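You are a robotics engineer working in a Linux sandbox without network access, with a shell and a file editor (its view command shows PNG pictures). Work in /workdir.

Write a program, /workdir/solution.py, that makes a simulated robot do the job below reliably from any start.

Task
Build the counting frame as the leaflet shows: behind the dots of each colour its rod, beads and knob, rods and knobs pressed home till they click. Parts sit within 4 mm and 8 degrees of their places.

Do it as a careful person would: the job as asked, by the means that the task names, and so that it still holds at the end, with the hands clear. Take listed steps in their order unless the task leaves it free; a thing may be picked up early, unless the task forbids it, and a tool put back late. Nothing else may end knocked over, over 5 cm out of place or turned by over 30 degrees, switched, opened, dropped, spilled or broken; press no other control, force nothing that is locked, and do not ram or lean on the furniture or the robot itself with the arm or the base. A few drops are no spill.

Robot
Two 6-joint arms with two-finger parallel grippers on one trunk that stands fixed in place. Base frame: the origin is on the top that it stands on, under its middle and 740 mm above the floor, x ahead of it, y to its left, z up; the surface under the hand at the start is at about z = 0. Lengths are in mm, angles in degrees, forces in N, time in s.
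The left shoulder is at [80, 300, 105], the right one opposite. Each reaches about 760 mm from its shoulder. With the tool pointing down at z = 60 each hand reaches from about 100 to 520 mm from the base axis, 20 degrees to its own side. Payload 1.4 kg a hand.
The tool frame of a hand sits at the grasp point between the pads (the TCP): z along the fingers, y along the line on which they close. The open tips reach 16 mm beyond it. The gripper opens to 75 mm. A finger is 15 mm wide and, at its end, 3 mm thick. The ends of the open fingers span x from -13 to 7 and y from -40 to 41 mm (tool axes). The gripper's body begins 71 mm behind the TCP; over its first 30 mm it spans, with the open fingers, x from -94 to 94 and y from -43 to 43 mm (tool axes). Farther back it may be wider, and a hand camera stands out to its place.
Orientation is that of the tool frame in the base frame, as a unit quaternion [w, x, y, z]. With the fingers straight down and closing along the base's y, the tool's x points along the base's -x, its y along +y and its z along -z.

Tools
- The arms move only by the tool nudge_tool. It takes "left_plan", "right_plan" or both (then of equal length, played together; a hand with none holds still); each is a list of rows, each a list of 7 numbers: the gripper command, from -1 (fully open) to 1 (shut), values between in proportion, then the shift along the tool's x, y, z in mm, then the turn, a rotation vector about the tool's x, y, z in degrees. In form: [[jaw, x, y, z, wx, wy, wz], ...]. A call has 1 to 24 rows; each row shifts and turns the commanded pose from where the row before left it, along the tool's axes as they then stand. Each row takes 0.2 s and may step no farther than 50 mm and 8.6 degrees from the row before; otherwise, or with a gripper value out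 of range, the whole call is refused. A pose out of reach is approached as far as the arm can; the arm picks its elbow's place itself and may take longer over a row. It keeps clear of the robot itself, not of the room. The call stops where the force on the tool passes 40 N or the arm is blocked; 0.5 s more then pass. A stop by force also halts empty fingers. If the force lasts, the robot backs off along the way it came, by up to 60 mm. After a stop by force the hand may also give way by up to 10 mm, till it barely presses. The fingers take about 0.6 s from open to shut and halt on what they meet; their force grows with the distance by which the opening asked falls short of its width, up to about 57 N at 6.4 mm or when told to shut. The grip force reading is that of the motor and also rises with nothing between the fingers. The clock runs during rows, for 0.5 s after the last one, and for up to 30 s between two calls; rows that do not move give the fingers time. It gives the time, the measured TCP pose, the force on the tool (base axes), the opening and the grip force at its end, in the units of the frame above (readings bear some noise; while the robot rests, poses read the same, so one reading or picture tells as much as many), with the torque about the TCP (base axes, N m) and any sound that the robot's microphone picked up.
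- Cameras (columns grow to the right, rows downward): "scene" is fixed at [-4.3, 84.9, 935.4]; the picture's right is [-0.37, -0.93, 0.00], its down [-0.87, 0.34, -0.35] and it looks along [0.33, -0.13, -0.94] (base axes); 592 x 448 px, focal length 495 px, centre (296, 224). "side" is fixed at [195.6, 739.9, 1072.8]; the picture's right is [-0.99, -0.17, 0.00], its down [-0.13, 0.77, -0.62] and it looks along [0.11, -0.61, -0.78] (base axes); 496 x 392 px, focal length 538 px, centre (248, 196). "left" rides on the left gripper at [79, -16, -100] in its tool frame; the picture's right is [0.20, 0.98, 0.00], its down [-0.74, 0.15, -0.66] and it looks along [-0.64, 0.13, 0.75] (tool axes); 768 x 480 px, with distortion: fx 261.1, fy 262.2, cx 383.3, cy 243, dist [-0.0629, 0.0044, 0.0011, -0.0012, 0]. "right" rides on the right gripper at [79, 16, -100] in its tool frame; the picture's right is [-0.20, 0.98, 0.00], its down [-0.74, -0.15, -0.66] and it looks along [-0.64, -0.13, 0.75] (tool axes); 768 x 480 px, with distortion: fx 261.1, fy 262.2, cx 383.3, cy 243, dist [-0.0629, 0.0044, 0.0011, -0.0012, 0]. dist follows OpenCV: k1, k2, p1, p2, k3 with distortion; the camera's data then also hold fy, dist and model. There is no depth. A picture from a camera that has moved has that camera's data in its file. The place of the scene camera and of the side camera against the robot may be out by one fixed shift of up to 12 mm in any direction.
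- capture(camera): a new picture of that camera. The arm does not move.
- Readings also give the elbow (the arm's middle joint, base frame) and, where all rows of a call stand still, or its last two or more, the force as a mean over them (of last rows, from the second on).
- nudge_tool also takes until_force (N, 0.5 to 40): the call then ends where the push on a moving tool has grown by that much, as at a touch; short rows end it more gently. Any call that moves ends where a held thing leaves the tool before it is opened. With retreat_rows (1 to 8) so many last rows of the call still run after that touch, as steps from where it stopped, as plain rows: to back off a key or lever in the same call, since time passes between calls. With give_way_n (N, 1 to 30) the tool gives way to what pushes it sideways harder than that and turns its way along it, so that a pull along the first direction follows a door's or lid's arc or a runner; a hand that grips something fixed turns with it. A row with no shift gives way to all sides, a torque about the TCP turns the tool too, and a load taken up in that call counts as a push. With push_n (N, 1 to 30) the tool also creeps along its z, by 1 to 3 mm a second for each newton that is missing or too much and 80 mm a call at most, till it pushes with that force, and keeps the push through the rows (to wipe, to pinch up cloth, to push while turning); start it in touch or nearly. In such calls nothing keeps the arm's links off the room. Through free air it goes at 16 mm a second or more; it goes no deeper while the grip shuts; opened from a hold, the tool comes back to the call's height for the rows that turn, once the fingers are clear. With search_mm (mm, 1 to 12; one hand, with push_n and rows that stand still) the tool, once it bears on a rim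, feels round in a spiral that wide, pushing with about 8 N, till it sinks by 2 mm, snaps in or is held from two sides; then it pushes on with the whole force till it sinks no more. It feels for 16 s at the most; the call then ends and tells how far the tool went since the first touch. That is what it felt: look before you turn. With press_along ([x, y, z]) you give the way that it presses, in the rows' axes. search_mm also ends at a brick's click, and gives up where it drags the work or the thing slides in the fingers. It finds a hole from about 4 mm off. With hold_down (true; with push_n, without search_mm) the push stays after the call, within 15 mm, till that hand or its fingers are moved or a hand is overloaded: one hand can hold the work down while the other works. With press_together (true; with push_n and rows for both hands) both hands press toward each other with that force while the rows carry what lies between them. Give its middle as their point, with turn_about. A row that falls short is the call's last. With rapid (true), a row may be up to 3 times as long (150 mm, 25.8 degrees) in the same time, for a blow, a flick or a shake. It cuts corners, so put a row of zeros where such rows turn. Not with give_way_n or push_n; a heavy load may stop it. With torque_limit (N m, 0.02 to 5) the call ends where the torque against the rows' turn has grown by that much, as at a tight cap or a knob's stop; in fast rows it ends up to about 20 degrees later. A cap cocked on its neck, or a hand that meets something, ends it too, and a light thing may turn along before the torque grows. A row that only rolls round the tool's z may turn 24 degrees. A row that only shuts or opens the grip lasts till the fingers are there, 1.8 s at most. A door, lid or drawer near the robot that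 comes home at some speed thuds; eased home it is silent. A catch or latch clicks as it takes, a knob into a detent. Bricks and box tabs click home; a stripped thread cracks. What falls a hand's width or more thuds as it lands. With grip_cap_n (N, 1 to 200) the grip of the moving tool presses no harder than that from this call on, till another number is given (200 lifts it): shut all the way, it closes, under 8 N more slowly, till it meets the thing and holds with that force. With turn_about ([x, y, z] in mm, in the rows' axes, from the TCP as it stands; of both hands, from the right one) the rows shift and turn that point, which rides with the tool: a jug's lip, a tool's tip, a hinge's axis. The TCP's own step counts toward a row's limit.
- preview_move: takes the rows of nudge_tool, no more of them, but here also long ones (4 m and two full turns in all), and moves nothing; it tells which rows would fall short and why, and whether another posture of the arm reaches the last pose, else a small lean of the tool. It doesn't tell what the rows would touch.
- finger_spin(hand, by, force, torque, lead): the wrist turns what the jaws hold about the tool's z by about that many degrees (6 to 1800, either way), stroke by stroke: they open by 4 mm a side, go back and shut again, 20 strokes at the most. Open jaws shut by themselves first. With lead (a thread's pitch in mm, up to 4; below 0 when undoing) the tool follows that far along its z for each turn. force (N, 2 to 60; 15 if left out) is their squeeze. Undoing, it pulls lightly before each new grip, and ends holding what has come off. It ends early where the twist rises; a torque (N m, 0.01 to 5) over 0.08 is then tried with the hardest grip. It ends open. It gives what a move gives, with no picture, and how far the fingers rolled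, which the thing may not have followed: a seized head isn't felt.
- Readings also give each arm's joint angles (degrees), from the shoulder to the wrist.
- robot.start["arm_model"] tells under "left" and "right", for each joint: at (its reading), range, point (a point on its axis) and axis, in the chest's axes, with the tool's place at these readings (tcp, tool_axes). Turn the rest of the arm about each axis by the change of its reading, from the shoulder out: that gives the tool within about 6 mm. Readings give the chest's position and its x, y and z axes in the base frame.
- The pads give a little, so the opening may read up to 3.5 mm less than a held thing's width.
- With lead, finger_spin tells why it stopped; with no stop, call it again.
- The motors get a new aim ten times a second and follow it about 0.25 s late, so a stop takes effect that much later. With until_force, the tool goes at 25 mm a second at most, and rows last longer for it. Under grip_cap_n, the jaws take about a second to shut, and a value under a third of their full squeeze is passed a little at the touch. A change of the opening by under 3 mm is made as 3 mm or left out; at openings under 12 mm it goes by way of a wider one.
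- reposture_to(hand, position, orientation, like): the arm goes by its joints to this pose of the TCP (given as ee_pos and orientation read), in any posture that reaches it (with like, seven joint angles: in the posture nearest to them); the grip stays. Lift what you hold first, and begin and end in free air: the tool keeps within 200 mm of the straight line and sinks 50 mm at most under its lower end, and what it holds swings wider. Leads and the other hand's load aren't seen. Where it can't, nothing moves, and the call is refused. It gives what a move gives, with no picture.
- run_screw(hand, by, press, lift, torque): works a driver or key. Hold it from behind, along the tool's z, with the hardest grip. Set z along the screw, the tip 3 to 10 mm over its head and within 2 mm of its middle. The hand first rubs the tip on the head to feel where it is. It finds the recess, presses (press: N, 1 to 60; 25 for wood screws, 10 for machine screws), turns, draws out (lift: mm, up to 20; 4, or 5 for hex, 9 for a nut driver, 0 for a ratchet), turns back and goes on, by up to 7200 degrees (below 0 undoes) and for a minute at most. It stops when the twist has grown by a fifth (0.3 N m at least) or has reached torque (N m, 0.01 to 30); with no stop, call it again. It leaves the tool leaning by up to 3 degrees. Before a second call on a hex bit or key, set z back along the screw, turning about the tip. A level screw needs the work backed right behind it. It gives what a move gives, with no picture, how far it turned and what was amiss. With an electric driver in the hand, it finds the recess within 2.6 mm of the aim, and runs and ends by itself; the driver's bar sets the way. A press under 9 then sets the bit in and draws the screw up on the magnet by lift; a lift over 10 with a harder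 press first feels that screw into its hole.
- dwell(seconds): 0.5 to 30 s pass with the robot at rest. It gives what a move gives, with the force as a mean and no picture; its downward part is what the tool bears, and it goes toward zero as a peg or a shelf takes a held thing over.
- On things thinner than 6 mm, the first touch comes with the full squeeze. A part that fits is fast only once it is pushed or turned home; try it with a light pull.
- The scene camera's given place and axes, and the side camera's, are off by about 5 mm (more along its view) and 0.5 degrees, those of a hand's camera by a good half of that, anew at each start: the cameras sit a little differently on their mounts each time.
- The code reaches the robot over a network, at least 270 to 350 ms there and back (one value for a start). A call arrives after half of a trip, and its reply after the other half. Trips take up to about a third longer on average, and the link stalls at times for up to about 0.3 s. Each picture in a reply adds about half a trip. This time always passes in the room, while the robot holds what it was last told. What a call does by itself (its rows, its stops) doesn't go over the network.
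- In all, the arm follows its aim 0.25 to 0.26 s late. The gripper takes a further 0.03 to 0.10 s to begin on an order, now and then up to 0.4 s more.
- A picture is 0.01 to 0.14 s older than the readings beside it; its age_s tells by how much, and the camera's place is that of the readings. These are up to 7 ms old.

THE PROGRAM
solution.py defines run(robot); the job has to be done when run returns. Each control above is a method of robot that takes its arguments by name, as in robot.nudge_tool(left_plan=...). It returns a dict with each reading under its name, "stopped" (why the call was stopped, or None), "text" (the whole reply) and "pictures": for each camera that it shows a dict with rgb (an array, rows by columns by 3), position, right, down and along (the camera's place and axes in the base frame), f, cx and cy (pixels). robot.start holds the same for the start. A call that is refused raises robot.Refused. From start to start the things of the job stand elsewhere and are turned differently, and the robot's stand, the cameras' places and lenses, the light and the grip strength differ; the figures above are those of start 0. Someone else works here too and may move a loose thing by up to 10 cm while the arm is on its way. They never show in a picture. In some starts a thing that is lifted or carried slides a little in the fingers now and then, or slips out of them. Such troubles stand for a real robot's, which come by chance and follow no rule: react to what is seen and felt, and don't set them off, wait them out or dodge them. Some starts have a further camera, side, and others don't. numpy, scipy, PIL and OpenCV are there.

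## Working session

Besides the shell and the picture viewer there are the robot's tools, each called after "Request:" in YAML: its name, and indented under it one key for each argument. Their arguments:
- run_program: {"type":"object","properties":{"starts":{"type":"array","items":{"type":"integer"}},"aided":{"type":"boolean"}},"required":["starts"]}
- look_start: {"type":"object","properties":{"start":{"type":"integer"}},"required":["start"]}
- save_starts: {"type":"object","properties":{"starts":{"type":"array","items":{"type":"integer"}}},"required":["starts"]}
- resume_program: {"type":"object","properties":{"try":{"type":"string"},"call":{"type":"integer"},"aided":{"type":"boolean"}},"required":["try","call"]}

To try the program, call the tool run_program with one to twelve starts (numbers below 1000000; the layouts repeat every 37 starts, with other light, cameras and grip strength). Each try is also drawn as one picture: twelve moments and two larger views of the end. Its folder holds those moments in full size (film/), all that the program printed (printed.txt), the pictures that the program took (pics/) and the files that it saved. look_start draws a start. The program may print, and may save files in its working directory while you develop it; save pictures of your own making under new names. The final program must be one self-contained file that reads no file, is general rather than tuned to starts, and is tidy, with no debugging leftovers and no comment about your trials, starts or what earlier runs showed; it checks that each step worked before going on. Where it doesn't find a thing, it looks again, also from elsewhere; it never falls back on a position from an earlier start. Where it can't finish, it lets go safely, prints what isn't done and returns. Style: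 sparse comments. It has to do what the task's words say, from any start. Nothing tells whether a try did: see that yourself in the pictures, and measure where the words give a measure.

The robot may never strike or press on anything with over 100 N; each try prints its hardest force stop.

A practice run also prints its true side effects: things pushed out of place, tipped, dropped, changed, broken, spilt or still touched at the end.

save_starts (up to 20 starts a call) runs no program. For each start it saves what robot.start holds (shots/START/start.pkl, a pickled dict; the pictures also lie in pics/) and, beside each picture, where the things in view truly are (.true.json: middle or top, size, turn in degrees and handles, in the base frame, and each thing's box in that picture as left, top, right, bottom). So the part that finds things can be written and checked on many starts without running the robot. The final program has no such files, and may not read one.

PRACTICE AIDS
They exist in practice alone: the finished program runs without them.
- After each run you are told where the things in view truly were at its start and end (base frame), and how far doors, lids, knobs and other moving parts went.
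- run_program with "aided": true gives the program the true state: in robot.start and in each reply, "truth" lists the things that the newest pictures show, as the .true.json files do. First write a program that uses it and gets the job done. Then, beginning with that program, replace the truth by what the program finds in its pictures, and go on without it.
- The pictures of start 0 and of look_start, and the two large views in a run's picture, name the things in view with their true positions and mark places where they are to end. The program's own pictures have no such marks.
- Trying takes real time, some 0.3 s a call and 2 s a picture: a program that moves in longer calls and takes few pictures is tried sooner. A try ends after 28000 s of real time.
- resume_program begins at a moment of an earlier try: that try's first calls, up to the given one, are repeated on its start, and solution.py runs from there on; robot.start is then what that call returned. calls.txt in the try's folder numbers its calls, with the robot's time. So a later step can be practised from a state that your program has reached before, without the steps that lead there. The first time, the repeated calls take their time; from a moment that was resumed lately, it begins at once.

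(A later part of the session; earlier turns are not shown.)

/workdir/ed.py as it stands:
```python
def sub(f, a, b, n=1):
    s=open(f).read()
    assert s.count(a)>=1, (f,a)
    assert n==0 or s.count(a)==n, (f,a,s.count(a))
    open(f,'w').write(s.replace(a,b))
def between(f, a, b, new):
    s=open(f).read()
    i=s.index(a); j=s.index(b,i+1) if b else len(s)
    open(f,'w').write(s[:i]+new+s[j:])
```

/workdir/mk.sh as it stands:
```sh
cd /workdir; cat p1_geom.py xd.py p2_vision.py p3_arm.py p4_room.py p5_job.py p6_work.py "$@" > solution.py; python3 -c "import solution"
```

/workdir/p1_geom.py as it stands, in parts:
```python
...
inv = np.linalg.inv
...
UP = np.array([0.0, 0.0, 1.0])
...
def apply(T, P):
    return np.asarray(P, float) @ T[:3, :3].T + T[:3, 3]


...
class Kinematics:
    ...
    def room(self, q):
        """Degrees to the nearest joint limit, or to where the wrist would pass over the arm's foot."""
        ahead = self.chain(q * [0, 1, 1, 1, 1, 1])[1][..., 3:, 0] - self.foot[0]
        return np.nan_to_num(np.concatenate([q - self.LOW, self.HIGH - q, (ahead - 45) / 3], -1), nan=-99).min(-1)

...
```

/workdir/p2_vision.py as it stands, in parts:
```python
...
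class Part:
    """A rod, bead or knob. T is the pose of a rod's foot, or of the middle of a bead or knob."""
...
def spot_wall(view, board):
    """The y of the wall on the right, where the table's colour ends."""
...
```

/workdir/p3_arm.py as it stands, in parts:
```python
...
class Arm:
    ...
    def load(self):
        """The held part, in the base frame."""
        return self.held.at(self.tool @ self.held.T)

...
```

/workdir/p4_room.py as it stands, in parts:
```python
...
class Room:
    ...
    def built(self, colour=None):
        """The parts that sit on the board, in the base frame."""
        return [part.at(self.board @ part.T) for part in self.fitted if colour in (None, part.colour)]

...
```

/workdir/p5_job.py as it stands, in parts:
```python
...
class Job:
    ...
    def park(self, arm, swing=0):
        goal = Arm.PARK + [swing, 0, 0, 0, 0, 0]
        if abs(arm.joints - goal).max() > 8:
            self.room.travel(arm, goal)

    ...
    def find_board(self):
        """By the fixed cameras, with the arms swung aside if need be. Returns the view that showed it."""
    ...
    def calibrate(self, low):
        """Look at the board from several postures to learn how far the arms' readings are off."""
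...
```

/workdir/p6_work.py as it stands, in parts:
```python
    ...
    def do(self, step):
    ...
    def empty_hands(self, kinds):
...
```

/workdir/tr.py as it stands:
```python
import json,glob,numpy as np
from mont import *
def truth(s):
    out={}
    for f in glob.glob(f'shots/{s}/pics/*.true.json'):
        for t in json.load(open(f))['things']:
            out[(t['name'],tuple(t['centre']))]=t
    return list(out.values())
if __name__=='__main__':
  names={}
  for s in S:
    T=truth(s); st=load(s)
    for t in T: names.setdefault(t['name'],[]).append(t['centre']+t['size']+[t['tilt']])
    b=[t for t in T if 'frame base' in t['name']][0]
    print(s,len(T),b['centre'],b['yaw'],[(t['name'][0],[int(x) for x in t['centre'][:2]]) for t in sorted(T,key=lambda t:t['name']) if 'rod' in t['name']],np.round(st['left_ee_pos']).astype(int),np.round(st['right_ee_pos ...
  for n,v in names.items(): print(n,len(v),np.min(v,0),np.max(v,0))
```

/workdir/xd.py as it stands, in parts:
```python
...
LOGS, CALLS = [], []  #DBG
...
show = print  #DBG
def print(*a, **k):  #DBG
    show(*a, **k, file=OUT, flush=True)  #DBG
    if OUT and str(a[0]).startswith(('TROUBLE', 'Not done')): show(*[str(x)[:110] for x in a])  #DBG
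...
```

```bash
cd /workdir && cat p5_job.py
```

```text
# ---------------------------------------------------------------- the job

OPENING = {"rod": 34.0, "bead": 57.0, "knob": 44.0}
RELEASE = {"rod": 30.0, "bead": 53.0, "knob": 40.0}
SQUEEZE = {"rod": 200, "bead": 1.5, "knob": 200}
# Where the middle of a part is to lie in the hand, and how near the fingers must come to that (tool axes).
IN_HAND = {"bead": np.array([-1, 0, 5]), "knob": np.array([-1.5, 0, 7])}
LEEWAY = {"rod": [2.5, 0.9, 3], "bead": [3, 1.8, 2.5], "knob": [2, 1.1, 2]}
TILTS, YAWS = np.arange(5.0, 50, 5), np.arange(-180.0, 180, 10)
BEST_TILT = {"rod": (18, 12), "bead": (15, 6), "knob": (10, 12)}
LEAN = {"rod": 7.0, "bead": 0.0, "knob": -9.0}
OVER_RIM = 13.0


def leaflet_steps():
    """Each part at its seat in the board's frame, in the leaflet's order."""
    rods = [Part("rod", c, pose(socket(c) - HOLE_DEPTH * UP)) for c in COLOURS[::-1]]
    beads = [Part("bead", c, pose(socket(c) + (i + 0.5) * BEAD_HEIGHT * UP)) for c in COLOURS for i in range(beads_for(c))]
    knobs = [Part("knob", c, pose(rod_top(c) + (KNOB_RADIUS - PEG_LENGTH) * UP)) for c in COLOURS]
    return rods + beads + knobs


def rod_top(colour):
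    return socket(colour) + (rod_length(colour) - HOLE_DEPTH) * UP


def entry(step):
    """Where a part's lower end first meets what takes it, in the board's frame."""
    return socket(step.colour) if step.kind == "rod" else rod_top(step.colour)


def grip_height(part):
    return max(rod_length(part.colour) - 50, 47) if part.kind == "rod" else 0


def full_depth(step, held):
    """How far a part is taken down from its entry. A bead is let go where the rod's top comes near the palm."""
    depth = entry(step)[2] - step.tip[2]
    if step.kind != "bead":
        return depth
    return min(depth - 2, (54 + held.place[2]) / abs(held.T[2, 2]) + step.below)


def backed(T, back, up):
    """These tool poses, drawn back toward the camera's side and raised."""
    return shifted(T, back * unit(T[..., :3, 0] * [1, 1, 0]) + up * UP)


def grasp_of(part, R, rise=0.0):
    return pose(apply(part.T, grip_height(part) * UP) + rise * UP - R @ IN_HAND.get(part.kind, 0 * UP), R)


# via: a spot where the part is set down to be taken anew. rise: how much higher than usual it is gripped.
Grasp = collections.namedtuple("Grasp", "burden arm part R rise via")


class Job:
    def __init__(self, robot):
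        robot = Spy(robot)  #DBG
        self.robot = robot
        self.arms = [Arm(robot, side) for side in ("left", "right")]
        self.room, self.steps = Room(self.arms), leaflet_steps()
        self.cameras = [name for name in robot.start["pictures"] if name not in ("left", "right")]
        self.camera_shift = {name: np.zeros(3) for name in self.cameras}
        self.site, self.sightings, self.failed = None, [], []

    # ------------------------------------------------------------ finding things

    def overview(self, camera):
        view = View(self.robot.capture(camera=camera)["pictures"][camera])
        view.T = shifted(view.T, self.camera_shift[camera])
        LOG(view, camera)  #DBG
        globe = unit(lattice((1, 1), (1, 1), (1, 1)))
        return view.hide([ball[:3] + ball[3] * globe for arm in self.arms for ball in arm.balls(arm.joints)], 0)

    def park(self, arm, swing=0):
        goal = Arm.PARK + [swing, 0, 0, 0, 0, 0]
        if abs(arm.joints - goal).max() > 8:
            self.room.travel(arm, goal)

    def use(self, arm):
        for other in self.arms:
            if other is not arm:
                self.park(other)

    def fold_arms(self):
        for arm in self.arms:
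            here = arm.tool
            outward = here[:3, 3] - arm.kin.foot
            arm.glide(pose(here[:3, 3] * [1, 1, 0] - 50 * unit(outward * [1, 1, 0]) + 260 * UP,
                           attitude(heading(outward), 30)), 20)
            arm.follow([np.r_[arm.joints[0], Arm.PARK[1:]]])
            arm.follow([Arm.PARK])

    def set_board(self, T):
        self.site, self.room.board = T, on_table(T)
        corners = apply(T, lattice((145, 145), (55, 55), (0, 1)))
        self.room.back = max(self.room.back, corners[:, 0].max() + 10)

    def board_outline(self, eye):
        taken = [part.colour for part in self.room.fitted]
        return board_outline(eye, [colour for colour in COLOURS if colour not in taken])

    def find_board(self):
        """By the fixed cameras, with the arms swung aside if need be. Returns the view that showed it."""
        headings = np.arange(0, 360, 2.0) if self.site is None else heading(self.site[:3, 0]) + np.arange(-50, 50, 2.0)
        for swing in (0, 35, 60):
            for arm in self.arms:
                self.park(arm, swing)
            for camera in self.cameras + self.arms * bool(swing):
                view = camera.look() if camera in self.arms else self.overview(camera)
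                fit = spot_board(view, self.board_outline, headings)
                if fit:
                    print('  board', swing, camera, fit.found, self.site is not None and twist(inv(self.room.board) @ fit.T))  #DBG
                    if self.site is None or norm(twist(inv(self.site) @ fit.T) * [1, 1, 0, 0, 0, 2.5]) > 8:
                        self.set_board(on_table(fit.T))
                    return view
        raise Trouble("the board is not to be seen")

    def calibrate(self, low):
        """Look at the board from several postures to learn how far the arms' readings are off."""
        board = self.room.board
        ends = apply(board, [socket("red"), socket("blue")]) if not low else apply(board, [[-50, 0, 36], [50, 0, 36]])
        self.sightings.append([])
        for arm in self.arms[::-1 if low else 1]:
            self.use(arm)
            views = []
            postures = self.room.lookouts(arm, ends, (130, 330) if low else (200, 450), 0.62, low)
            for q in self.room.varied(postures, 5):
                self.room.travel(arm, q)
                views.append(arm.look())
                fit = views[-1].search(self.board_outline, board, [15] * 3 + [5] * 3, views[-1].swung(board, 9, 0.9, 3), 4)
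                if fit.share > 0.75:
                    self.sightings[-1].append((arm, arm.read + arm.play, fit))
            print(arm.side, len(postures), len(self.sightings[-1]), end=' ')  #DBG
            if views and not low:
                arm.find_fingers(views)
        if len(self.sightings[-1]) < 3:
            self.sightings.pop()
            raise Trouble("the hands' cameras do not find the board")
        board = fit_errors(self.arms, self.sightings)
        print('board', twist(inv(self.room.board) @ board)[[0, 1, 5]], 'res', np.array([norm(twist(inv(a.kin.forward(q + a.bend(q)) @ a.lens() @ f.X) @ board)[:3]) for g in self.sightings for a, q, f in g]))  #DBG
        self.set_board(board)

    def overviews(self):
        """Pictures by the fixed cameras, whose places are put right by the board on the first time."""
        views = []
        for arm in self.arms:
            self.park(arm)
        for camera in self.cameras:
            view = self.overview(camera)
            if not self.room.trays and not self.camera_shift[camera].any():
                fit = spot_board(view, self.board_outline)
                if fit and norm(self.room.board[:3, 3] - fit.T[:3, 3]) < 30:
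                    self.camera_shift[camera] = self.room.board[:3, 3] - fit.T[:3, 3]
                    view.T = shifted(view.T, self.camera_shift[camera])
                    if camera == self.cameras[0]:
                        self.room.right = spot_wall(view, self.room.board)
            views.append(view)
        return views

    def survey(self):
        """Find every loose part, by the fixed cameras and by both hands' cameras."""
        room, sightings = self.room, []
        for _ in range(3):
            views = self.overviews()
            for arm, side in zip(self.arms, (1, -1)):
                self.use(arm)
                middle = np.array([330, max(room.board[1, 3] + side * 260, room.right + 130), 30])
                for q in room.varied(room.lookouts(arm, middle + [[-110, 0, 0], [130, 0, 40]], (250, 420), 0.7), 3):
                    room.travel(arm, q)
                    views.append(arm.look())
                    LOG(views[-1], 'survey')  #DBG
            sightings += [sighting for view in views for sighting in spot_parts(view.without(room.built()))]
            self.take_stock(sightings)
            if len(room.trays) < 2:
                self.find_trays(views)
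            if len(room.loose) + len(room.fitted) == len(self.steps):
                break

    def find_trays(self, views):
        room = self.room
        groups = [[p.place for p in room.loose if (p.place[1] - room.board[1, 3]) * side > 0] for side in (1, -1)]
        fits = [spot_tray(views, np.mean(group, 0)) for group in groups if group]
        room.trays = max(room.trays, [on_table(fit.T) for fit in fits if fit], key=len)
        print('trays', [fit and (fit.found, round(fit.share, 2), fit.T[:2, 3]) for fit in fits])  #DBG

    def take_stock(self, sightings):
        """Keep the best supported sightings, as many of each sort as the leaflet still needs."""
        room, votes = self.room, {}
        for rating, part in sorted(sightings, key=lambda sighting: -sighting[0]):
            same = next((p for p in votes if p.name == part.name and norm(p.place - part.place) < 20), part)
            votes[same] = votes.get(same, 0) + rating ** 2
        room.loose = []
        for step in self.steps[len(room.fitted):]:
            left = max([room.board[1, 3]] + [part.place[1] for part in room.loose])
            fits = [p for p in votes if p.name == step.name and p.place[1] < room.left
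                    and all(norm(p.place - o.place) > 24 for o in room.loose)]
            if fits:
                stray = (lambda p: p.place[1] > left + 50) if step.kind == "knob" else (lambda p: False)
                room.loose.append(max(fits, key=lambda p: votes[p] * (0.2 if stray(p) else 1)))
        places = np.array([part.place for part in room.loose] + [room.board[:3, 3]])
        room.floor, room.back = 24.0, max(room.back, places[:, 0].max() + 35)
        room.right = min(room.right, places[:, 1].min() - 45)
        if len(room.loose) == len(self.steps):
            room.left = places[:, 1].max() + 85
        racked = [[*part.place[:2], 7, 28] for part in room.loose if part.kind == "rod"]
        room.rack = np.vstack([room.rack] + racked)
        print('stock', len(room.loose), [(p.name, round(float(votes[p]), 1)) for p in room.loose if votes[p] < 1], 'rest', [(p.name, round(float(v), 1)) for p, v in votes.items() if p not in room.loose and v > .3], np.array([room.left, room.right, room.back]))  #DBG

    # ------------------------------------------------------------ choosing grasps

    def pick_burdens(self, arm, part, rise=0.0):
        """For each tilt and yaw of the hand. Yaws at which a grasp has failed at this place count as awkward."""
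        grasps = grasp_of(part, attitude(YAWS, TILTS[:, None]), rise).reshape(-1, 4, 4)
        away = backed(grasps, 45, 25) if part.kind == "rod" else backed(grasps, 10, 50)
        runs = np.stack([away, shifted(grasps, 30 * UP), grasps], 1)
        burdens = self.room.burden(arm, runs, OPENING[part.kind], skip=[part]).reshape(len(TILTS), -1)
        for grasp in self.failed:
            if norm(grasp.part.place - part.place) < 20 and grasp.rise == rise:
                burdens += 30 * (abs(turn(2, YAWS)[:, :, 1] @ grasp.R[:, 1]) > 0.88)
        return burdens

    def placing(self, arm, held, step):
        """The easiest way to fit a held part: burden, yaw of the hand, and how far to go down from the entry."""
        entries = pose(apply(self.room.board, entry(step)), turn(2, YAWS))
        hold = pose(held.below * UP) @ inv(held.T)
        column = [part for part in self.room.fitted if part.colour == step.colour]
        full, lean, ways = full_depth(step, held), LEAN[step.kind], []
        for depth in [full] + [full - less for less in (12, 24, 36) if step.kind == "bead" and full - less > 22]:
            stages = [pose(14 * UP, turn(1, lean)), pose(0 * UP, turn(1, lean)) if lean else pose(-depth / 2 * UP), pose(-depth * UP)]
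            runs = entries[:, None] @ np.array(stages) @ hold
            burdens = self.room.burden(arm, runs, RELEASE[step.kind], held, column, 25 * bool(lean)) + (full - depth) / 4
            ways.append((burdens.min(), YAWS[burdens.argmin()], depth))
            if burdens.min() < 8:
                break
        return min(ways, key=lambda way: way[0])

    def choose(self, step):
        """The easiest grasp for a step."""
        def best(arm, part, onward, via=None, rise=0.0):
            total = self.pick_burdens(arm, part, rise) + onward[:, None]
            i, j = np.unravel_index(total.argmin(), total.shape)
            return Grasp(total[i, j], arm, part, attitude(YAWS[j], TILTS[i]), rise, via)

        holds = [step.at(inv(grasp_of(step.at(np.eye(4)), attitude(0, tilt)))) for tilt in TILTS]
        usual, scope = BEST_TILT[step.kind]
        placing = {arm: np.array([self.placing(arm, held, step)[0] for held in holds]) + ((TILTS - usual) / scope) ** 2
                   for arm in self.arms}
        parts = [part for part in self.room.loose if part.name == step.name]
        options = [best(arm, part, placing[arm]) for arm in self.arms for part in parts]
        if options and step.kind != "rod" and min(option.burden for option in options) > 30:
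            onward = {spot: min(best(arm, spot, placing[arm]).burden for arm in self.arms) + 12 for spot in self.room.spots(step)}
            for arm in self.arms:
                costs = {spot: cost + self.pick_burdens(arm, spot).min(1) for spot, cost in onward.items() if cost < 60}
                for spot in sorted(costs, key=lambda spot: costs[spot].min())[:2]:
                    options += [best(arm, part, costs[spot] + rise, spot, rise) for part in parts for rise in (0.0, OVER_RIM)]
        grasp = min(options, key=lambda option: option.burden, default=None)
        if grasp is None or np.isinf(grasp.burden):
            raise Trouble("no %s is %s" % (step.name, "within reach" if parts else "to be seen"))
        return grasp
```

```bash
cd /workdir && cat p6_work.py
```

```text
    # ------------------------------------------------------------ looking closely

    def sight_part(self, arm, part, reach):
        """Bring a loose part's place up to date by the hand's camera."""
        view = arm.look()
        fit = sight_racked(view, part) if part.kind == "rod" else sight_loose(view, part, reach)
        LOG(view, 'part %s %.2f %.2f' % (part.name, fit.share, fit.shown), (part, fit))  #DBG
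        if fit.share < 0.5 or fit.shown < 0.3:
            raise Trouble("the %s is not where it was" % part.name)
        print('  seen', fit.T[:3, 3] - part.place, round(fit.share, 2), round(fit.shown, 2), fit.T[:2, 2] * 57 if part.kind == 'rod' else '')  #DBG
        part.T = fit.T if part.kind == "rod" else pose(fit.T[:3, 3])

    def sight_held(self, arm, view):
        """Bring the held part's place in the hand up to date; it may have slid or swung since it was taken."""
        held, tool = arm.held, arm.tool
        if not arm.gripping:
            raise Trouble("the %s has left the hand" % held.name)
        if held.kind == "rod":
            foot = -inv(arm.taken)[2, 3] * UP
            outline = functools.partial(rod_outline, held.colour, foot=foot, high=-foot[2] - 18)
            T, G = tool @ arm.taken @ pose(-foot), lattice((16, 1), (16, 0.7))
            guesses = T @ pose(G[:, :1] * UP) @ pose([0, 0, 0], turn(1, G[:, 1]))
            view = view.whole()
            start = guesses[np.argmax(view.match(lambda eye: outline(eye)[2:], guesses, 3) - norm(G, axis=1) / 12)]
            fit = view.fit(outline, T, [0.4, 0.6, 2.5, 0.7, 6, 0.01], start, (3, 2, 2), 1)
        else:
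            foot, outline = np.zeros(3), functools.partial(held_outline, held, arm.width)
            start = view.best_of(outline, tool @ held.T @ pose(lattice((8, 1), (0, 1), (8, 1))))
            fit = view.fit(outline, tool @ arm.taken, [3, 0.7, 3, 0.01, 0.01, 0.01], start, (4, 3, 2), 0.15)
        if fit.share > 0.3:
            held.T = inv(tool) @ fit.T @ pose(foot)
        LOG(view, 'held %s %.2f %.2f' % (held.name, fit.share, fit.shown), (held, fit), taken=arm.taken)  #DBG

    def sight_board(self, view, reach):
        view = view.without(self.room.built())
        fit = view.search(self.board_outline, self.site, [4, 4, 3, 0.6, 0.6, 1.5], view.swung(self.site, reach, 0.6), 3)
        if fit.found > 30 and fit.share > 0.6:
            self.set_board(fit.T)
            return True
        print('  board lost', fit.found, fit.seen)  #DBG
        return False

    def sight_entry(self, arm, step, E, reach=2, touching=False):
        """The entry E anew, seen in the same picture as the held part. Its x is the way that the camera looks."""
        view = arm.look()
        if touching:
            LOG(view, 'touch ' + step.name)  #DBG
        else:
            self.sight_held(arm, view)
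        view = view.without([arm.load])
        seen = self.sight_board(view, reach)
        top = self.site @ pose(entry(step))
        LOGS[-1]['more'].update(site=self.site, top0=top, E=E)  #DBG
        if step.kind != "rod":
            def outline(eye):
                shaft = tube_outline(step.colour, eye, np.zeros(3), ROD_RADIUS, -40, -PEG_LENGTH, [])
                return peg_outline(step.colour, eye) + (shaft if step.kind == "bead" else [])

            start = view.best_of(outline, around(top, 6, 1), 2.5)
            peg = view.fit(outline, top, [1.5, 1.5, 1, 0.3, 0.3, 0.01], start, (3, 2, 2), 0.5)
            print('  peg', peg.T[:3, 3] - top[:3, 3], peg.found, peg.seen)  #DBG
            if peg.found >= 10 and peg.share > 0.55:
                top, seen = peg.T, True
        LOGS[-1]['more'].update(top=top)  #DBG
        if not seen and not touching:
            raise Trouble("the board is not where it was")
        return pose(top[:3, 3], align(E[:3, 2], self.site[:3, 2]) @ E[:3, :3])

    def is_seated(self, view, step):
        self.sight_board(view, 3)
        eye, part = view.T[:3, 3], step.at(self.site @ step.T)
        before = [p for p in self.room.built() if p.colour != step.colour and norm((p.place - eye)[:2]) < norm((part.place - eye)[:2])]
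        LOG(view, 'seat %s %.2f' % (step.name, view.without(before).painted(part)), (part, part))  #DBG
        print('  painted', step.name, round(float(view.without(before).painted(part)), 2))  #DBG
        return view.without(before).painted(part) > 0.75

    def unseated(self, arm, steps):
        """Those of these parts that do not show on their seats, from here or from other sides."""
        middle = apply(self.room.board, np.mean([step.place for step in steps], 0))
        for tries in range(4):
            if tries:
                postures = self.room.lookouts(arm, [middle], (150, 330), 0.3, True)
                if not len(postures):
                    break
                self.room.travel(arm, postures[0])
            view = arm.look()
            steps = [step for step in steps if not self.is_seated(view, step)]
            if not steps:
                break
        return steps

    # ------------------------------------------------------------ handling

    def approach(self, arm, goal, standoffs, skip):
        """Travel to the first easy one of these standoffs (back, up) from a pose."""
        runs = np.array([[backed(goal, back * s, up * (0.6 + 0.4 * s)) for s in (0.3, 0.65, 1)] for back, up in standoffs])
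        burdens = self.room.burden(arm, runs, arm.opening if arm.held is None else arm.width, arm.held, skip)
        if np.isinf(burdens).all():
            raise Trouble("no room to approach")
        self.room.travel(arm, arm.kin.inverse(runs[np.argmin(burdens + 3 * np.arange(len(runs))), -1]))

    def reach_for(self, grasp):
        """Bring the open fingers round a loose part, by sight."""
        arm, part = grasp.arm, grasp.part

        def goal():
            return grasp_of(part, grasp.R, grasp.rise)

        arm.opening = OPENING[part.kind]
        self.approach(arm, goal(), [(65, 30), (45, 25)] if part.kind == "rod" else [(25, 70), (10, 50)], [part])
        self.sight_part(arm, part, 16)
        arm.glide(backed(goal(), 28, 8) if part.kind == "rod" else backed(goal(), 4, 28), 10)
        self.sight_part(arm, part, 4)
        if self.room.clearance(arm, arm.kin.inverse(goal()[None]), arm.opening, None, [part], True)[0] < -3:
            raise Trouble("no room for the fingers at the %s" % part.name)
        arm.glide(goal(), free=False)
        for last in (False, False, False, False, True):
            if part.kind != "rod":
                self.sight_part(arm, part, 2)
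            miss = apply(inv(arm.tool), goal()[:3, 3])
            print('  miss', miss)  #DBG
            if norm(miss / LEEWAY[part.kind]) < (2 if last else 1):
                return
            if last or norm(miss) > 12:
                arm.glide(shifted(arm.tool, 25 * UP))
                raise Trouble("something keeps the fingers from the %s" % part.name)
            arm.inch(np.zeros(3), [goal()[:3, 3]], True)

    def pick(self, grasp):
        arm, part = grasp.arm, grasp.part
        self.use(arm)
        self.failed.append(grasp)
        self.reach_for(grasp)
        before = inv(arm.tool) @ part.T
        arm.grip(0, 8, grip_cap_n=SQUEEZE[part.kind])
        say(arm, 'shut %s' % before[:3, 3])  #DBG
        if not arm.gripping or arm.width > 2 * part.radius + 4:
            arm.grip(OPENING[part.kind])
            raise Trouble("the fingers missed the %s" % part.name)
        axis = unit(before[:3, 2] * [1, 0, 1])
        origin = apply(before, grip_height(part) * UP) * [1, 0, 1] - grip_height(part) * axis
        arm.held = part.at(pose(origin, np.c_[np.cross([0, 1, 0], axis), [0, 1, 0], axis]))
        arm.taken = arm.held.T
        self.room.loose.remove(part)
        arm.glide(shifted(arm.tool, 32 * part.T[:3, 2]), 5)
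        self.sight_held(arm, arm.look())
        self.failed.pop()
        print('  held', arm.held.place - origin, angle(axis, arm.held.T[:3, 2]))  #DBG

    def let_go(self, arm):
        kind, arm.held = arm.held.kind, None
        arm.grip(RELEASE[kind])

    def set_down(self, arm, spots):
        """Stand the held part on the easiest of these spots."""
        poses = np.array([pose(spot.place, turn(2, YAWS)) for spot in spots]).reshape(-1, 4, 4) @ inv(arm.held.T)
        burdens = self.room.burden(arm, np.stack([backed(poses, 10, 50), poses], 1), RELEASE[arm.held.kind], arm.held)
        if np.isinf(burdens).all():
            raise Trouble("no free spot for the %s" % arm.held.name)
        goal = poses[burdens.argmin()]
        self.approach(arm, goal, [(10, 50)], [])
        arm.glide(shifted(goal, -UP), 4, False)
        self.let_go(arm)
        self.room.loose.append(spots[burdens.argmin() // len(YAWS)])
        arm.glide(backed(goal, 10, 50))

    def hover(self, arm, step, E, offset):
        """Bring the held part to this offset from its entry E, which is sighted anew and returned."""
        for rise in (6, 0, 0, 0):
            arm.glide(arm.carrying(E @ pose(offset + rise * UP, turn(1, LEAN[step.kind]))))
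            E = self.sight_entry(arm, step, E)
            miss = apply(inv(E), arm.load.tip) - offset - rise * UP
            print('  hover', miss)  #DBG
            if not rise and norm(miss * [1, 1, 0.5]) < 2.2:
                break
        if norm(miss) > 6:
            raise Trouble("the %s cannot be held still over its place" % step.name)
        return E

    def thread(self, arm, step, E, depth):
        E = self.hover(arm, step, E, 6 * UP)
        for heights in ((4, -9), (-12,)):
            arm.inch(arm.held.tip, apply(E, np.outer(heights, UP)))
            miss = apply(inv(self.sight_entry(arm, step, E, 3)), arm.load.tip)
            print('  thread', miss)  #DBG
            if miss[2] < -5 or norm(miss[:2]) > 5.5:
                break
        if miss[2] > -5 or norm(miss[:2]) > 5.5:
            raise Trouble("the %s does not go on its rod" % step.name)
        arm.glide(arm.carrying(E @ pose(-depth * UP)), 3, False)
        say(arm, '  down %s' % (apply(inv(E), arm.load.tip) + depth * UP))  #DBG
        LOG(arm.look(), 'down')  #DBG

    def caught(self, arm, E, level):
        """Whether the held part has sunk into its opening. A rod that has may have swung in the fingers."""
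        held, miss = arm.held, apply(inv(E), arm.load.tip)
        if held.kind == "knob":
            return arm.clicked or miss[2] < level - 6.5 and norm(miss[:2]) < 4.5
        swung = pose([0, 0, 0], turn(1, np.degrees((miss[0] - np.clip(miss[0], -3.5, 3.5)) / norm(held.tip)))) @ held.T
        if arm.clicked or (inv(E) @ arm.tool @ swung)[2, 3] < level - 5 and abs(miss[1]) < 5:
            held.T = swung
            return True
        return False

    def slide_in(self, arm, step, E):
        """Touch down leaning, short of the opening, slide on till the edge drops in, and straighten up.

        Returns the entry as the part has found it."""
        def missed(reach):
            entry_now = self.sight_entry(arm, step, E, reach, True)
            return entry_now, apply(inv(entry_now), arm.load.tip)

        bias, give = np.zeros(3), arm.give()
        for _ in range(8):
            start = bias + [-3.5, 0, 0]
            E = self.hover(arm, step, E, start + 6 * UP)
            arm.inch(arm.held.tip, apply(E, [start + 3 * UP, start - 2.5 * UP]))
            if apply(inv(E), arm.load.tip)[2] > 0.5:
                print('  high', apply(inv(E), arm.load.tip)[2], give)  #DBG
                arm.inch(arm.held.tip, apply(E, [start - (1 + 1.5 * give) * UP]))
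            E, miss = missed(2)
            # One picture tells least along the line of sight; the height of a touch makes up for that.
            sight = E[:3, :3].T @ (arm.load.tip - apply(arm.tool, arm.lens()[:3, 3]))
            if miss[2] > bias[2]:
                bias = sight * miss[2] / sight[2]
            miss -= bias
            print('  touch', miss, 'level', bias[2], 'F', arm.reply[arm.side + '_force'])  #DBG
            if miss[0] < 3 and abs(miss[1]) < 3.2:
                stops = np.array([[0, 0, -0.5], [0, 0, -0.7], [0, 0, -1.2]]) * give
                stops[1:, :2] = [[max(miss[0], -1), 0], [7, 0]] - miss[:2]
                arm.inch(arm.held.tip, arm.load.tip + stops @ E[:3, :3].T)
                print('  slid', missed(2)[1] - bias, 'F', arm.reply[arm.side + '_force'])  #DBG
                arm.glide(arm.carrying(pose(arm.load.tip + E[:3, 0] - (4 + 1.5 * give) * UP, E[:3, :3])), 2, False)
                E, miss = missed(3)
                print('  END', step.kind, miss, 'F', arm.reply[arm.side + '_force'], end=' ')  #DBG
                if self.caught(arm, E, np.clip(bias[2], 0, 2.5)):
                    print('IN')  #DBG
                    return pose(arm.load.tip, E[:3, :3]) @ pose((max(bias[2], 0) - miss[2]) * UP)
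                print('--')  #DBG
                bias = sight * miss[2] / sight[2]
                miss -= bias
            bias *= min(1, 6 / max(norm(bias), 1))
            arm.glide(shifted(arm.tool, (7 - miss[2]) * UP), 3)
        raise Trouble("the %s does not find its way in" % step.name)

    def press(self, arm, seat):
        """Raise the push step by step, swaying a little against jamming, till the part clicks."""
        def aims(swings):
            return arm.as_read(arm.kin.inverse(arm.carrying(seat @ pose([0, 0, 0], rotation(swings)))))

        with contextlib.suppress(Trouble):
            arm.glide(arm.carrying(seat), 2, False)
            push, last = arm.lead_for(arm.joints, -seat[:3, 2], arm.held.tip), 0
            for force, sway in ((8, 0), (14, 0), (20, 0), (20, 1.2), (26, 1), (26, 2), (33, 1), (33, 2)):
                if not arm.clicked:
                    s = np.linspace(0, 1, 24 if sway else 8)
                    swings = sway * np.sin(np.pi * s[:, None]) * np.c_[np.cos(15 * s), np.sin(15 * s), 0 * s]
                    arm.send(aims(swings) + np.interp(s, [-0.1, 0.6], [last, force])[:, None] * push)
                    last = force
                    say(arm, '  press %d %.1f' % (force, sway))  #DBG
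            arm.send(np.linspace(arm.aim, aims(np.zeros(3)), 8))

    def press_home(self, arm, step, E, depth):
        for extra in (0, 4, 8):
            self.press(arm, E @ pose(-(depth + extra) * UP))
            if arm.clicked:
                return print('  home', apply(inv(E), arm.load.tip) + depth * UP)  #DBG
                return
            miss = apply(inv(self.sight_entry(arm, step, E, 3, True)), arm.load.tip)
            if not arm.gripping or miss[2] > -4 or norm(miss[:2]) > 9:
                raise Trouble("the %s is not in its place" % step.name)
        self.let_go(arm)
        raise Trouble("the %s does not click" % step.name)

    def fit(self, arm, step):
        burden, yaw, depth = self.placing(arm, arm.held, step)
        if np.isinf(burden):
            raise Trouble("no room to fit the %s" % step.name)
        column = [part for part in self.room.fitted if part.colour == step.colour]
        E = pose(apply(self.room.board, entry(step)), turn(2, yaw))
        self.approach(arm, arm.carrying(E @ pose([0, 0, 0], turn(1, LEAN[step.kind]))),
                      [(55, 30), (30, 26), (0, 24), (0, 16)], column)
        E, arm.clicked = self.sight_entry(arm, step, E, 5), False
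        print('  fit burden %.0f yaw %.0f' % (burden, yaw), arm.joints)  #DBG
        try:
            if step.kind == "bead":
                self.thread(arm, step, E, depth)
            else:
                self.press_home(arm, step, self.slide_in(arm, step, E), depth)
        except Trouble:
            if not arm.clicked:
                if arm.held and arm.gripping:
                    arm.glide(shifted(arm.tool, max(E[2, 3] + 14 - arm.load.tip[2], 1) * UP), 3)
                raise
        self.let_go(arm)
        self.room.fitted.append(step)
        if step.kind == "bead" and self.unseated(arm, [step]):
            self.room.fitted.pop()
            raise Trouble("the %s is not on its rod" % step.name)

    # ------------------------------------------------------------ the whole job

    def do(self, step):
        for _ in range(3):
            for arm in self.arms:
                if arm.held:
                    return self.fit(arm, step)
            grasp = self.choose(step)
            print('==', step.name, grasp.arm.side, 'burden %.0f tilt %.0f' % (grasp.burden, angle(grasp.R[:, 2], -UP)), 'via %s %s' % (grasp.via.place, grasp.rise) if grasp.via else '', CALLS[-1][0], grasp.part.place)  #DBG
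            self.pick(grasp)
            if grasp.via:
                self.set_down(grasp.arm, [grasp.via])
        raise Trouble("the %s cannot be brought to the board" % step.name)

    def empty_hands(self, kinds):
        for arm in self.arms:
            if arm.opening == 0:
                arm.grip(0, 8)
            if arm.opening == 0 and not (arm.held and arm.gripping):
                arm.held = None
                arm.grip(max(arm.width + 12, 34))
            elif arm.held and arm.held.kind in kinds:
                self.set_down(arm, self.room.spots(arm.held))

    def recover(self):
        """Put down what may sit badly in the hand, and find everything anew."""
        self.empty_hands(("bead", "knob"))
        self.find_board()
        if not any(arm.held for arm in self.arms):
            self.survey()

    def build(self):
        self.fold_arms()
        view = self.find_board()
        self.room.right = spot_wall(view, self.room.board)
        self.calibrate(False)
        self.survey()
        self.calibrate(True)
        troubles = []
        while len(self.room.fitted) < len(self.steps):
            step = self.steps[len(self.room.fitted)]
            try:
                if troubles and troubles[-1] is step:
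                    self.recover()
                self.do(step)
            except Trouble as trouble:
                print("TROUBLE", trouble, CALLS[-1][0], len(LOGS))
                troubles.append(step)
                if troubles.count(step) > 3 or len(troubles) > 8:
                    raise
        for arm in self.arms:
            self.park(arm)


def run(robot):
    try:  #DBG
        Job(robot).build()
    except Trouble as trouble:  #DBG
        print('Not done', trouble)  #DBG
    finally:  #DBG
        pickle.dump(LOGS, open('log.pkl', 'wb'))  #DBG
        pickle.dump(CALLS, open('calls.pkl', 'wb'))  #DBG
```

```bash
cd /workdir && cat t6.py && (python3 t6.py 0 > o0.txt 2>&1 &  python3 t6.py 1 > o1.txt 2>&1; wait) ; cat o0.txt o1.txt | cut -c1-220
```

```text
from dbg import *
from tr import truth,load,S
import sys,time
def mock(s):
    class R: start=load(s)
    J=Job(R);T=truth(s);b=[t for t in T if 'frame base' in t['name']][0];room=J.room;room.back=0
    J.set_board(flat(*b['centre'][:2],b['yaw']));c={t['name']:np.array(t['centre']) for t in T}
    if not('yellow rod' in c and 'green rod' in c or 'yellow rod' in c and 'red rod' in c): return None
    y=c['yellow rod'];d=(c['red rod']-y)/2 if 'red rod' in c else (c['green rod']-y)/3;d[2]=0
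    L=[Part('rod',k,pose([*(y+d*i)[:2],9])) for i,k in enumerate(('yellow','blue','red','green'))]
    L+=[Part('bead',t['name'].split()[0],pose(t['centre'])) for t in T if 'bead' in t['name']]
    u=unit(d);w=np.cross(u,UP)
    for k,(i,j) in dict(yellow=(32,70),green=(32,137),blue=(112,70),red=(112,137)).items(): L.append(Part('knob',k,pose([*(y+u*i+w*j)[:2],19.6])))
    v=View(R.start['pictures']['scene']);f=spot_board(v,J.board_outline)
    if f: v.T=shifted(v.T,room.board[:3,3]-f.T[:3,3])
    room.right=spot_wall(v,room.board)
    if room.right<-790: room.right=0
    import io
    with contextlib.redirect_stdout(io.StringIO()): J.take_stock([(1,p) for p in L])
    fits=[spot_tray([v],np.mean([p.place for p in room.loose if (p.place[1]-room.board[1,3])*side>0],0)) for side in (1,-1)]
    room.trays=[on_table(f.T) for f in fits if f]
    for a in J.arms: a.read=Arm.PARK.copy()
    return J
if __name__=='__main__':
  for s in list(S)[int(sys.argv[1])::2]:
    J=mock(s)
    if not J: continue
    out=[];t0=time.time()
    for st in J.steps:
        try:
            o=J.choose(st);p=o.part
            if o.burden>22: out.append('%s%s:%s%d(%d)%s'%(st.colour[0],st.kind[0],o.arm.side[0],round(angle(o.R[:,2],-UP)),o.burden,('via%d'%o.rise) if o.via else ''))
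        except Trouble as e:
            out.append(st.colour[0]+st.kind[0]+':NONE');p=[p for p in J.room.loose if p.name==st.name][0]
        J.room.loose.remove(p);J.room.fitted.append(st)
    print(s,len(J.room.trays),'%ds'%(time.time()-t0),*out)
0 2 9s
2 2 8s
4 2 9s
6 2 9s
8 1 7s
10 2 8s
12 2 9s
14 2 8s gr:r45(23)
16 2 8s
18 2 15s gb:r25(26) bb:l10(23)via0
20 2 7s rb:l35(23)
22 2 8s
25 2 8s
27 2 8s
29 2 6s rb:l35(23)
31 2 8s
33 2 8s
35 2 17s bb:l5(23)via0 bb:l10(22)via0
1 2 9s
3 2 9s yb:r10(35)
5 2 8s
7 2 8s
9 2 9s
11 1 8s
13 2 15s yb:l5(38)via0
15 2 9s
17 2 8s
19 1 16s bb:l5(22)via0 bb:l10(22)via0
21 2 8s
24 2 8s
26 2 8s
28 2 9s
30 2 8s
32 2 8s
34 2 8s gb:r35(28) bb:r15(25)
36 2 7s
```

```bash
cd /workdir && ls runs | tail -20; for d in runs/02[6-9]_* runs/030_*; do echo $d; grep -h -E "^TROUBLE|^Not done" $d/debug.txt | cut -c1-130; done 2>&1 | head -150
```

```text
025_start18
025_start2
025_start29
025_start3
025_start34
025_start5
025_start7
025_start8
026_start2
027_start2
028_start2
029_start34
030_start10
030_start11
030_start12
030_start14
030_start15
030_start16
030_start19
030_start9
runs/026_start2
grep: runs/026_start2/debug.txt: No such file or directory
runs/027_start2
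grep: runs/027_start2/debug.txt: No such file or directory
runs/028_start2
grep: runs/028_start2/debug.txt: No such file or directory
runs/029_start34
grep: runs/029_start34/debug.txt: No such file or directory
runs/030_start10
TROUBLE something keeps the fingers from the red bead 665.5 51
TROUBLE something keeps the fingers from the green bead 1042.8 112
TROUBLE the left arm cannot reach there 1246.4 140
TROUBLE the green bead does not go on its rod 1410.7 161
TROUBLE something keeps the fingers from the green bead 1528.9 176
TROUBLE the green bead does not go on its rod 1657.3 195
Not done the green bead does not go on its rod
runs/030_start11
TROUBLE the blue bead does not go on its rod 1091.8 127
TROUBLE the blue bead does not go on its rod 1289.9 158
runs/030_start12
TROUBLE the right arm was stopped: stopped in row 4 (right hand): the held thing left the tool; the commanded pose is now the meas
TROUBLE something keeps the fingers from the blue bead 1351.2 165
TROUBLE something keeps the fingers from the blue bead 1445.5 177
runs/030_start14
TROUBLE the blue knob is not in its place 1659.4 200
TROUBLE the blue knob does not find its way in 1942.2 254
TROUBLE the blue knob does not find its way in 2239.1 308
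TROUBLE the blue knob does not find its way in 2529.9 362
Not done the blue knob does not find its way in
runs/030_start15
runs/030_start16
TROUBLE something keeps the fingers from the blue bead 1154.7 123
TROUBLE something keeps the fingers from the blue bead 1264.5 138
TROUBLE the blue bead does not go on its rod 1594.1 187
runs/030_start19
TROUBLE the fingers missed the blue knob 1752.7 207
TROUBLE something keeps the fingers from the blue knob 1855.3 222
TROUBLE the blue knob is not where it was 1953.6 234
TROUBLE the blue knob does not find its way in 2298.1 295
Not done the blue knob does not find its way in
runs/030_start9
TROUBLE the green rod does not find its way in 689.1 62
TROUBLE the green rod does not find its way in 955.1 104
TROUBLE the green rod does not find its way in 1221.6 146
TROUBLE the green rod is not in its place 1309.5 154
Not done the green rod is not in its place
```

```bash
cd /workdir && cat dbg.py t17.py t24.py t25.py t26.py ed.py
```

```text
exec(''.join(open(f).read() for f in ('p1_geom.py','xd.py','p2_vision.py','p3_arm.py','p4_room.py','p5_job.py','p6_work.py')))
from mont import load,S
from ana import grid
import glob,pickle
def log(run,s='*'):
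    L=pickle.load(open(glob.glob(f'runs/{run:03d}_start{s}/log.pkl')[0],'rb'))
    return L
def bgr(e): return cv2.imdecode(np.frombuffer(e['png'],np.uint8),1)
def view(e):
    T=e['T'];return View(dict(rgb=bgr(e)[...,::-1],f=e['focal'][0],fy=e['focal'][1],cx=e['middle'][0]+.5,cy=e['middle'][1]+.5,dist=e['dist'],right=T[:3,0],down=T[:3,1],along=T[:3,2],position=T[:3,3]))
def crop(e,box,k): return cv2.resize(np.ascontiguousarray(bgr(e)[box[1]:box[3],box[0]:box[2]]),None,fx=k,fy=k,interpolation=cv2.INTER_CUBIC if k>1 else cv2.INTER_AREA)
def draw(v,im,outline,T,col=(255,0,255),k=1,o=(0,0)):
    for kind,P,N in outline(apply(inv(T),v.T[:3,3])):
        if len(P):
          for u in (v.project(apply(T,P))-o+.5)*k-.5: cv2.circle(im,tuple(np.rint(u*8).astype(int).tolist()),8,col,-1,cv2.LINE_AA,3)
def sheet(L,box=None,k=.55,n=3,name='v/a.png'):
    ims=[]
    for e in L:
        im=crop(e,box,k) if box else cv2.resize(bgr(e),(int(768*k),int(480*k)),interpolation=cv2.INTER_AREA)
        cv2.putText(im,e['tag'],(4,16),0,.5,(255,0,255),2);ims.append(im)
    cv2.imwrite(name,grid(ims,n))
import json,os
def pics(run,s,cam=None):
    fs=sorted([f for f in glob.glob(f'runs/{run:03d}_start{s}/pics/*.json') if '/000_' not in f and 'true' not in f],key=lambda f:int(os.path.basename(f).split('_')[0]))
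    return [f for f in fs if cam is None or any(c in os.path.basename(f) for c in cam)]
def pic(f):
    j=json.load(open(f));j['rgb']=cv2.imread(f[:-4]+'png')[...,::-1];return j
class Mock:
    def __init__(s,n): s.start=pickle.load(open(f'shots/{n}/start.pkl','rb'))
def replay(arm,f,mount0):
    """view with the arm set to the readings of picture file f"""
    j=pic(f);v=View(j);arm.read=arm.kin.inverse(v.T@inv(mount0));arm.aim=arm.read.copy();arm.play=np.zeros(6)
    v.T=arm.kin.forward(arm.read+arm.bend(arm.read))@arm.lens()
    return v.hide([apply(v.T@inv(arm.lens()),P) for P in hand_hulls(arm.width)],3)
from dbg import *
import sys
np.set_printoptions(precision=1,suppress=True,linewidth=200)
run=int(sys.argv[1]);verbose=sys.argv[2:] 
D={}
for d in sorted(glob.glob(f'runs/{run:03d}_start*/log.pkl')):
    s=int(d.split('start')[1].split('/')[0]);L=pickle.load(open(d,'rb'));name=None
    for e in L:
        tr=e['truth']
        if not tr: continue
        if isinstance(tr,dict): tr=tr['things']
        m=e['more']
        def find(n,near):
            c=[t for t in tr if t['name'].replace('dough ','')==n]
            return min(c,key=lambda t:norm(np.array(t['centre'])-near)) if c else None
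        if e['tag'].startswith('part'):
            p=Part(*e['what']);t=find(p.name,p.place)
            if t and p.kind!='rod': D.setdefault('part '+p.kind,[]).append(np.r_[p.place-t['centre'],(e['tool'][:3,3]-t['centre'])[2]])
        if 'top' not in m: continue
        colour,kind=e['tag'].split()[1:3];held=Part(kind,colour,e['tool']@e['held'])
        mid=apply(held.T,rod_length(colour)/2*UP) if kind=='rod' else held.place
        t=find(held.name,mid);b=find('counting frame base',mid)
        if not t or not b: continue
        if kind=='rod': top_true=apply(flat(*b['centre'][:2],b['yaw']),socket(colour)) if False else None
        r=find(colour+' rod',mid)
        if kind!='rod' and not r: continue
        if kind=='rod':
            fin=[find2 for e2 in L[::-1] if e2['truth'] for find2 in (e2['truth']['things'] if isinstance(e2['truth'],dict) else e2['truth']) if find2['name']==held.name][0]
            top_true=np.array([*fin['centre'][:2],36.])
        else: top_true=np.array([*r['centre'][:2],rod_top(colour)[2]])
        A=m['E'][:3,:3]
        true=(np.array(t['centre'])-top_true)@A;est=(mid-m['top'][:3,3])@A;est0=(mid-m['top0'][:3,3])@A
        tilt=angle(e['tool'][:3,2],-UP)
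        if norm(true[:2])<25 and true[2]-(rod_length(colour)/2 if kind=='rod' else held.below)<16:
            D.setdefault(e['tag'].split()[0]+' '+kind,[]).append(np.r_[est-true,est0-true,tilt,t['tilt'],s])
            if str(s) in verbose and kind in verbose: print(s,e['time'],e['tag'],'true',true,'err',est-true,'tilt %.0f'%tilt,t['tilt'],'w',e['width'])
for k,v in D.items():
    v=np.array(v);print(k,len(v),'mean',v.mean(0),'sd',v.std(0),'max',abs(v).max(0)[:3])
pickle.dump(D,open('v/D.pkl','wb'))
import re,glob,sys
run=int(sys.argv[1])
for kind in sys.argv[2:]:
  for d in sorted(glob.glob(f'runs/{run:03d}_start*/debug.txt')):
    t=open(d).read()
    for blk in t.split('\n== ')[1:]:
        h=blk.split('\n')[0].split()
        if h[1]!=kind: continue
        f=lambda p:[re.sub(r'\s+',' ',x).strip() for x in re.findall(p,blk)]
        to,sl,en,pr,ho=f(r'  touch \[(.*?)\]'),f(r'slid \[(.*?)\]'),f(r'END \w+ \[(.*?)\]'),f(r'press (\d+ [\d.]+)'),f(r'home \[(.*?)\]')
        if to: print(d.split('start')[1][:2],h[0][0],'t'+h[6],'|',to[0],'|',sl[:1] and sl[0],'|',en[:1] and en[0],'|',len(to),pr[-1:],ho)
import sys
run=int(sys.argv[1])
for s in sys.argv[2:]:
    print('---',s)
    for b in open(f'runs/{run:03d}_start{s}/debug.txt').read().split('\n== ')[1:]:
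        if 'TROUBLE' in b:
            L=[' '.join(l.split())[:110] for l in b.split('\n') if not l.startswith(('  peg','stock','  board')) and 'head pan' not in l]
            print(' ; '.join(L[:26]))
import re,glob,sys,numpy as np
np.set_printoptions(precision=1,suppress=True,linewidth=200)
run=int(sys.argv[1]);R=[]
for d in sorted(glob.glob(f'runs/{run:03d}_start*/debug.txt')):
    for blk in open(d).read().split('\n== ')[1:]:
        h=blk.split('\n')[0].split()
        if h[1]!='bead': continue
        f=lambda p:[np.array(x.split(),float) for x in re.findall(p,blk)]
        ho,th,dn,q=f(r'hover \[(.*?)\]'),f(r'thread \[(.*?)\]'),f(r'down \[(.*?)\]'),f(r'fit burden.*?\[(.*?)\]')
        if th: R.append(np.r_[ho[0],ho[-1],th[0],dn[0] if dn else [np.nan]*3,q[0][2],float(h[6])])
R=np.array(R);ok=~np.isnan(R[:,9])
for n,i in (('hover1',0),('hover2',3),('thread',6),('down',9)):
    print(n,*[np.percentile(R[ok,i+k],[0,10,50,90,100]) for k in range(3)])
print('elbow',np.percentile(R[:,12],[0,5,10,50,90]),'tilt',np.percentile(R[:,13],[0,10,50,90,100]),len(R),ok.sum())
print(R[R[:,12]<60])
def sub(f, a, b, n=1):
    s=open(f).read()
    assert s.count(a)>=1, (f,a)
    assert n==0 or s.count(a)==n, (f,a,s.count(a))
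    open(f,'w').write(s.replace(a,b))
def between(f, a, b, new):
    s=open(f).read()
    i=s.index(a); j=s.index(b,i+1) if b else len(s)
    open(f,'w').write(s[:i]+new+s[j:])
```

```bash
cd /workdir && cat > e.py <<'EOF'
from ed import *
between('p6_work.py', '    def build(self):', None, '''    def insist(self, action, remedy):
        """Do something; after a trouble, apply the remedy and try again."""
        for tries in range(TRIES):
            try:
                if tries:
                    remedy()
                return action()
            except Trouble as trouble:
                print("TROUBLE", trouble, CALLS[-1][0], len(LOGS))  #DBG
                if tries == TRIES - 1:
                    raise
                print("Trying again:", trouble)

    def find_site(self):
        self.room.right = spot_wall(self.find_board(), self.room.board)
        self.calibrate(False)

    def build(self):
        self.insist(self.fold_arms, lambda: None)
        self.insist(self.find_site, lambda: None)
        self.insist(self.survey, self.find_board)
        self.insist(lambda: self.calibrate(True), self.find_board)
        for step in self.steps:
            self.insist(lambda: self.do(step), self.recover)

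    def finish(self):
        """Leave the hands empty and clear, and tell what isn't done."""
        for _ in range(2):
            with contextlib.suppress(Trouble):
                self.empty_hands(Part.RADIUS)
        for arm in self.arms:
            with contextlib.suppress(Trouble):
                self.park(arm)
        missing = [step.name for step in self.steps if step not in self.room.fitted]
        print("Not done: " + ", ".join(missing) if missing else "The counting frame is built.")


def run(robot):
    job = Job(robot)
    try:
        job.build()
    except Trouble as trouble:
        print("Giving up:", trouble)
    except Exception:  #DBG
        import traceback; show(traceback.format_exc()[-900:])  #DBG
    pickle.dump(LOGS, open('log.pkl', 'wb'))  #DBG
    pickle.dump(CALLS, open('calls.pkl', 'wb'))  #DBG
    job.finish()
''')
sub('p5_job.py','OVER_RIM = 13.0\n','OVER_RIM = 13.0\nTRIES = 5\n')
sub('p6_work.py',"""                return print('  home', apply(inv(E), arm.load.tip) + depth * UP)  #DBG
""","""                print('  home', apply(inv(E), arm.load.tip) + depth * UP)  #DBG
""")
EOF
python3 e.py && sh mk.sh
```

```text
(no output)
```

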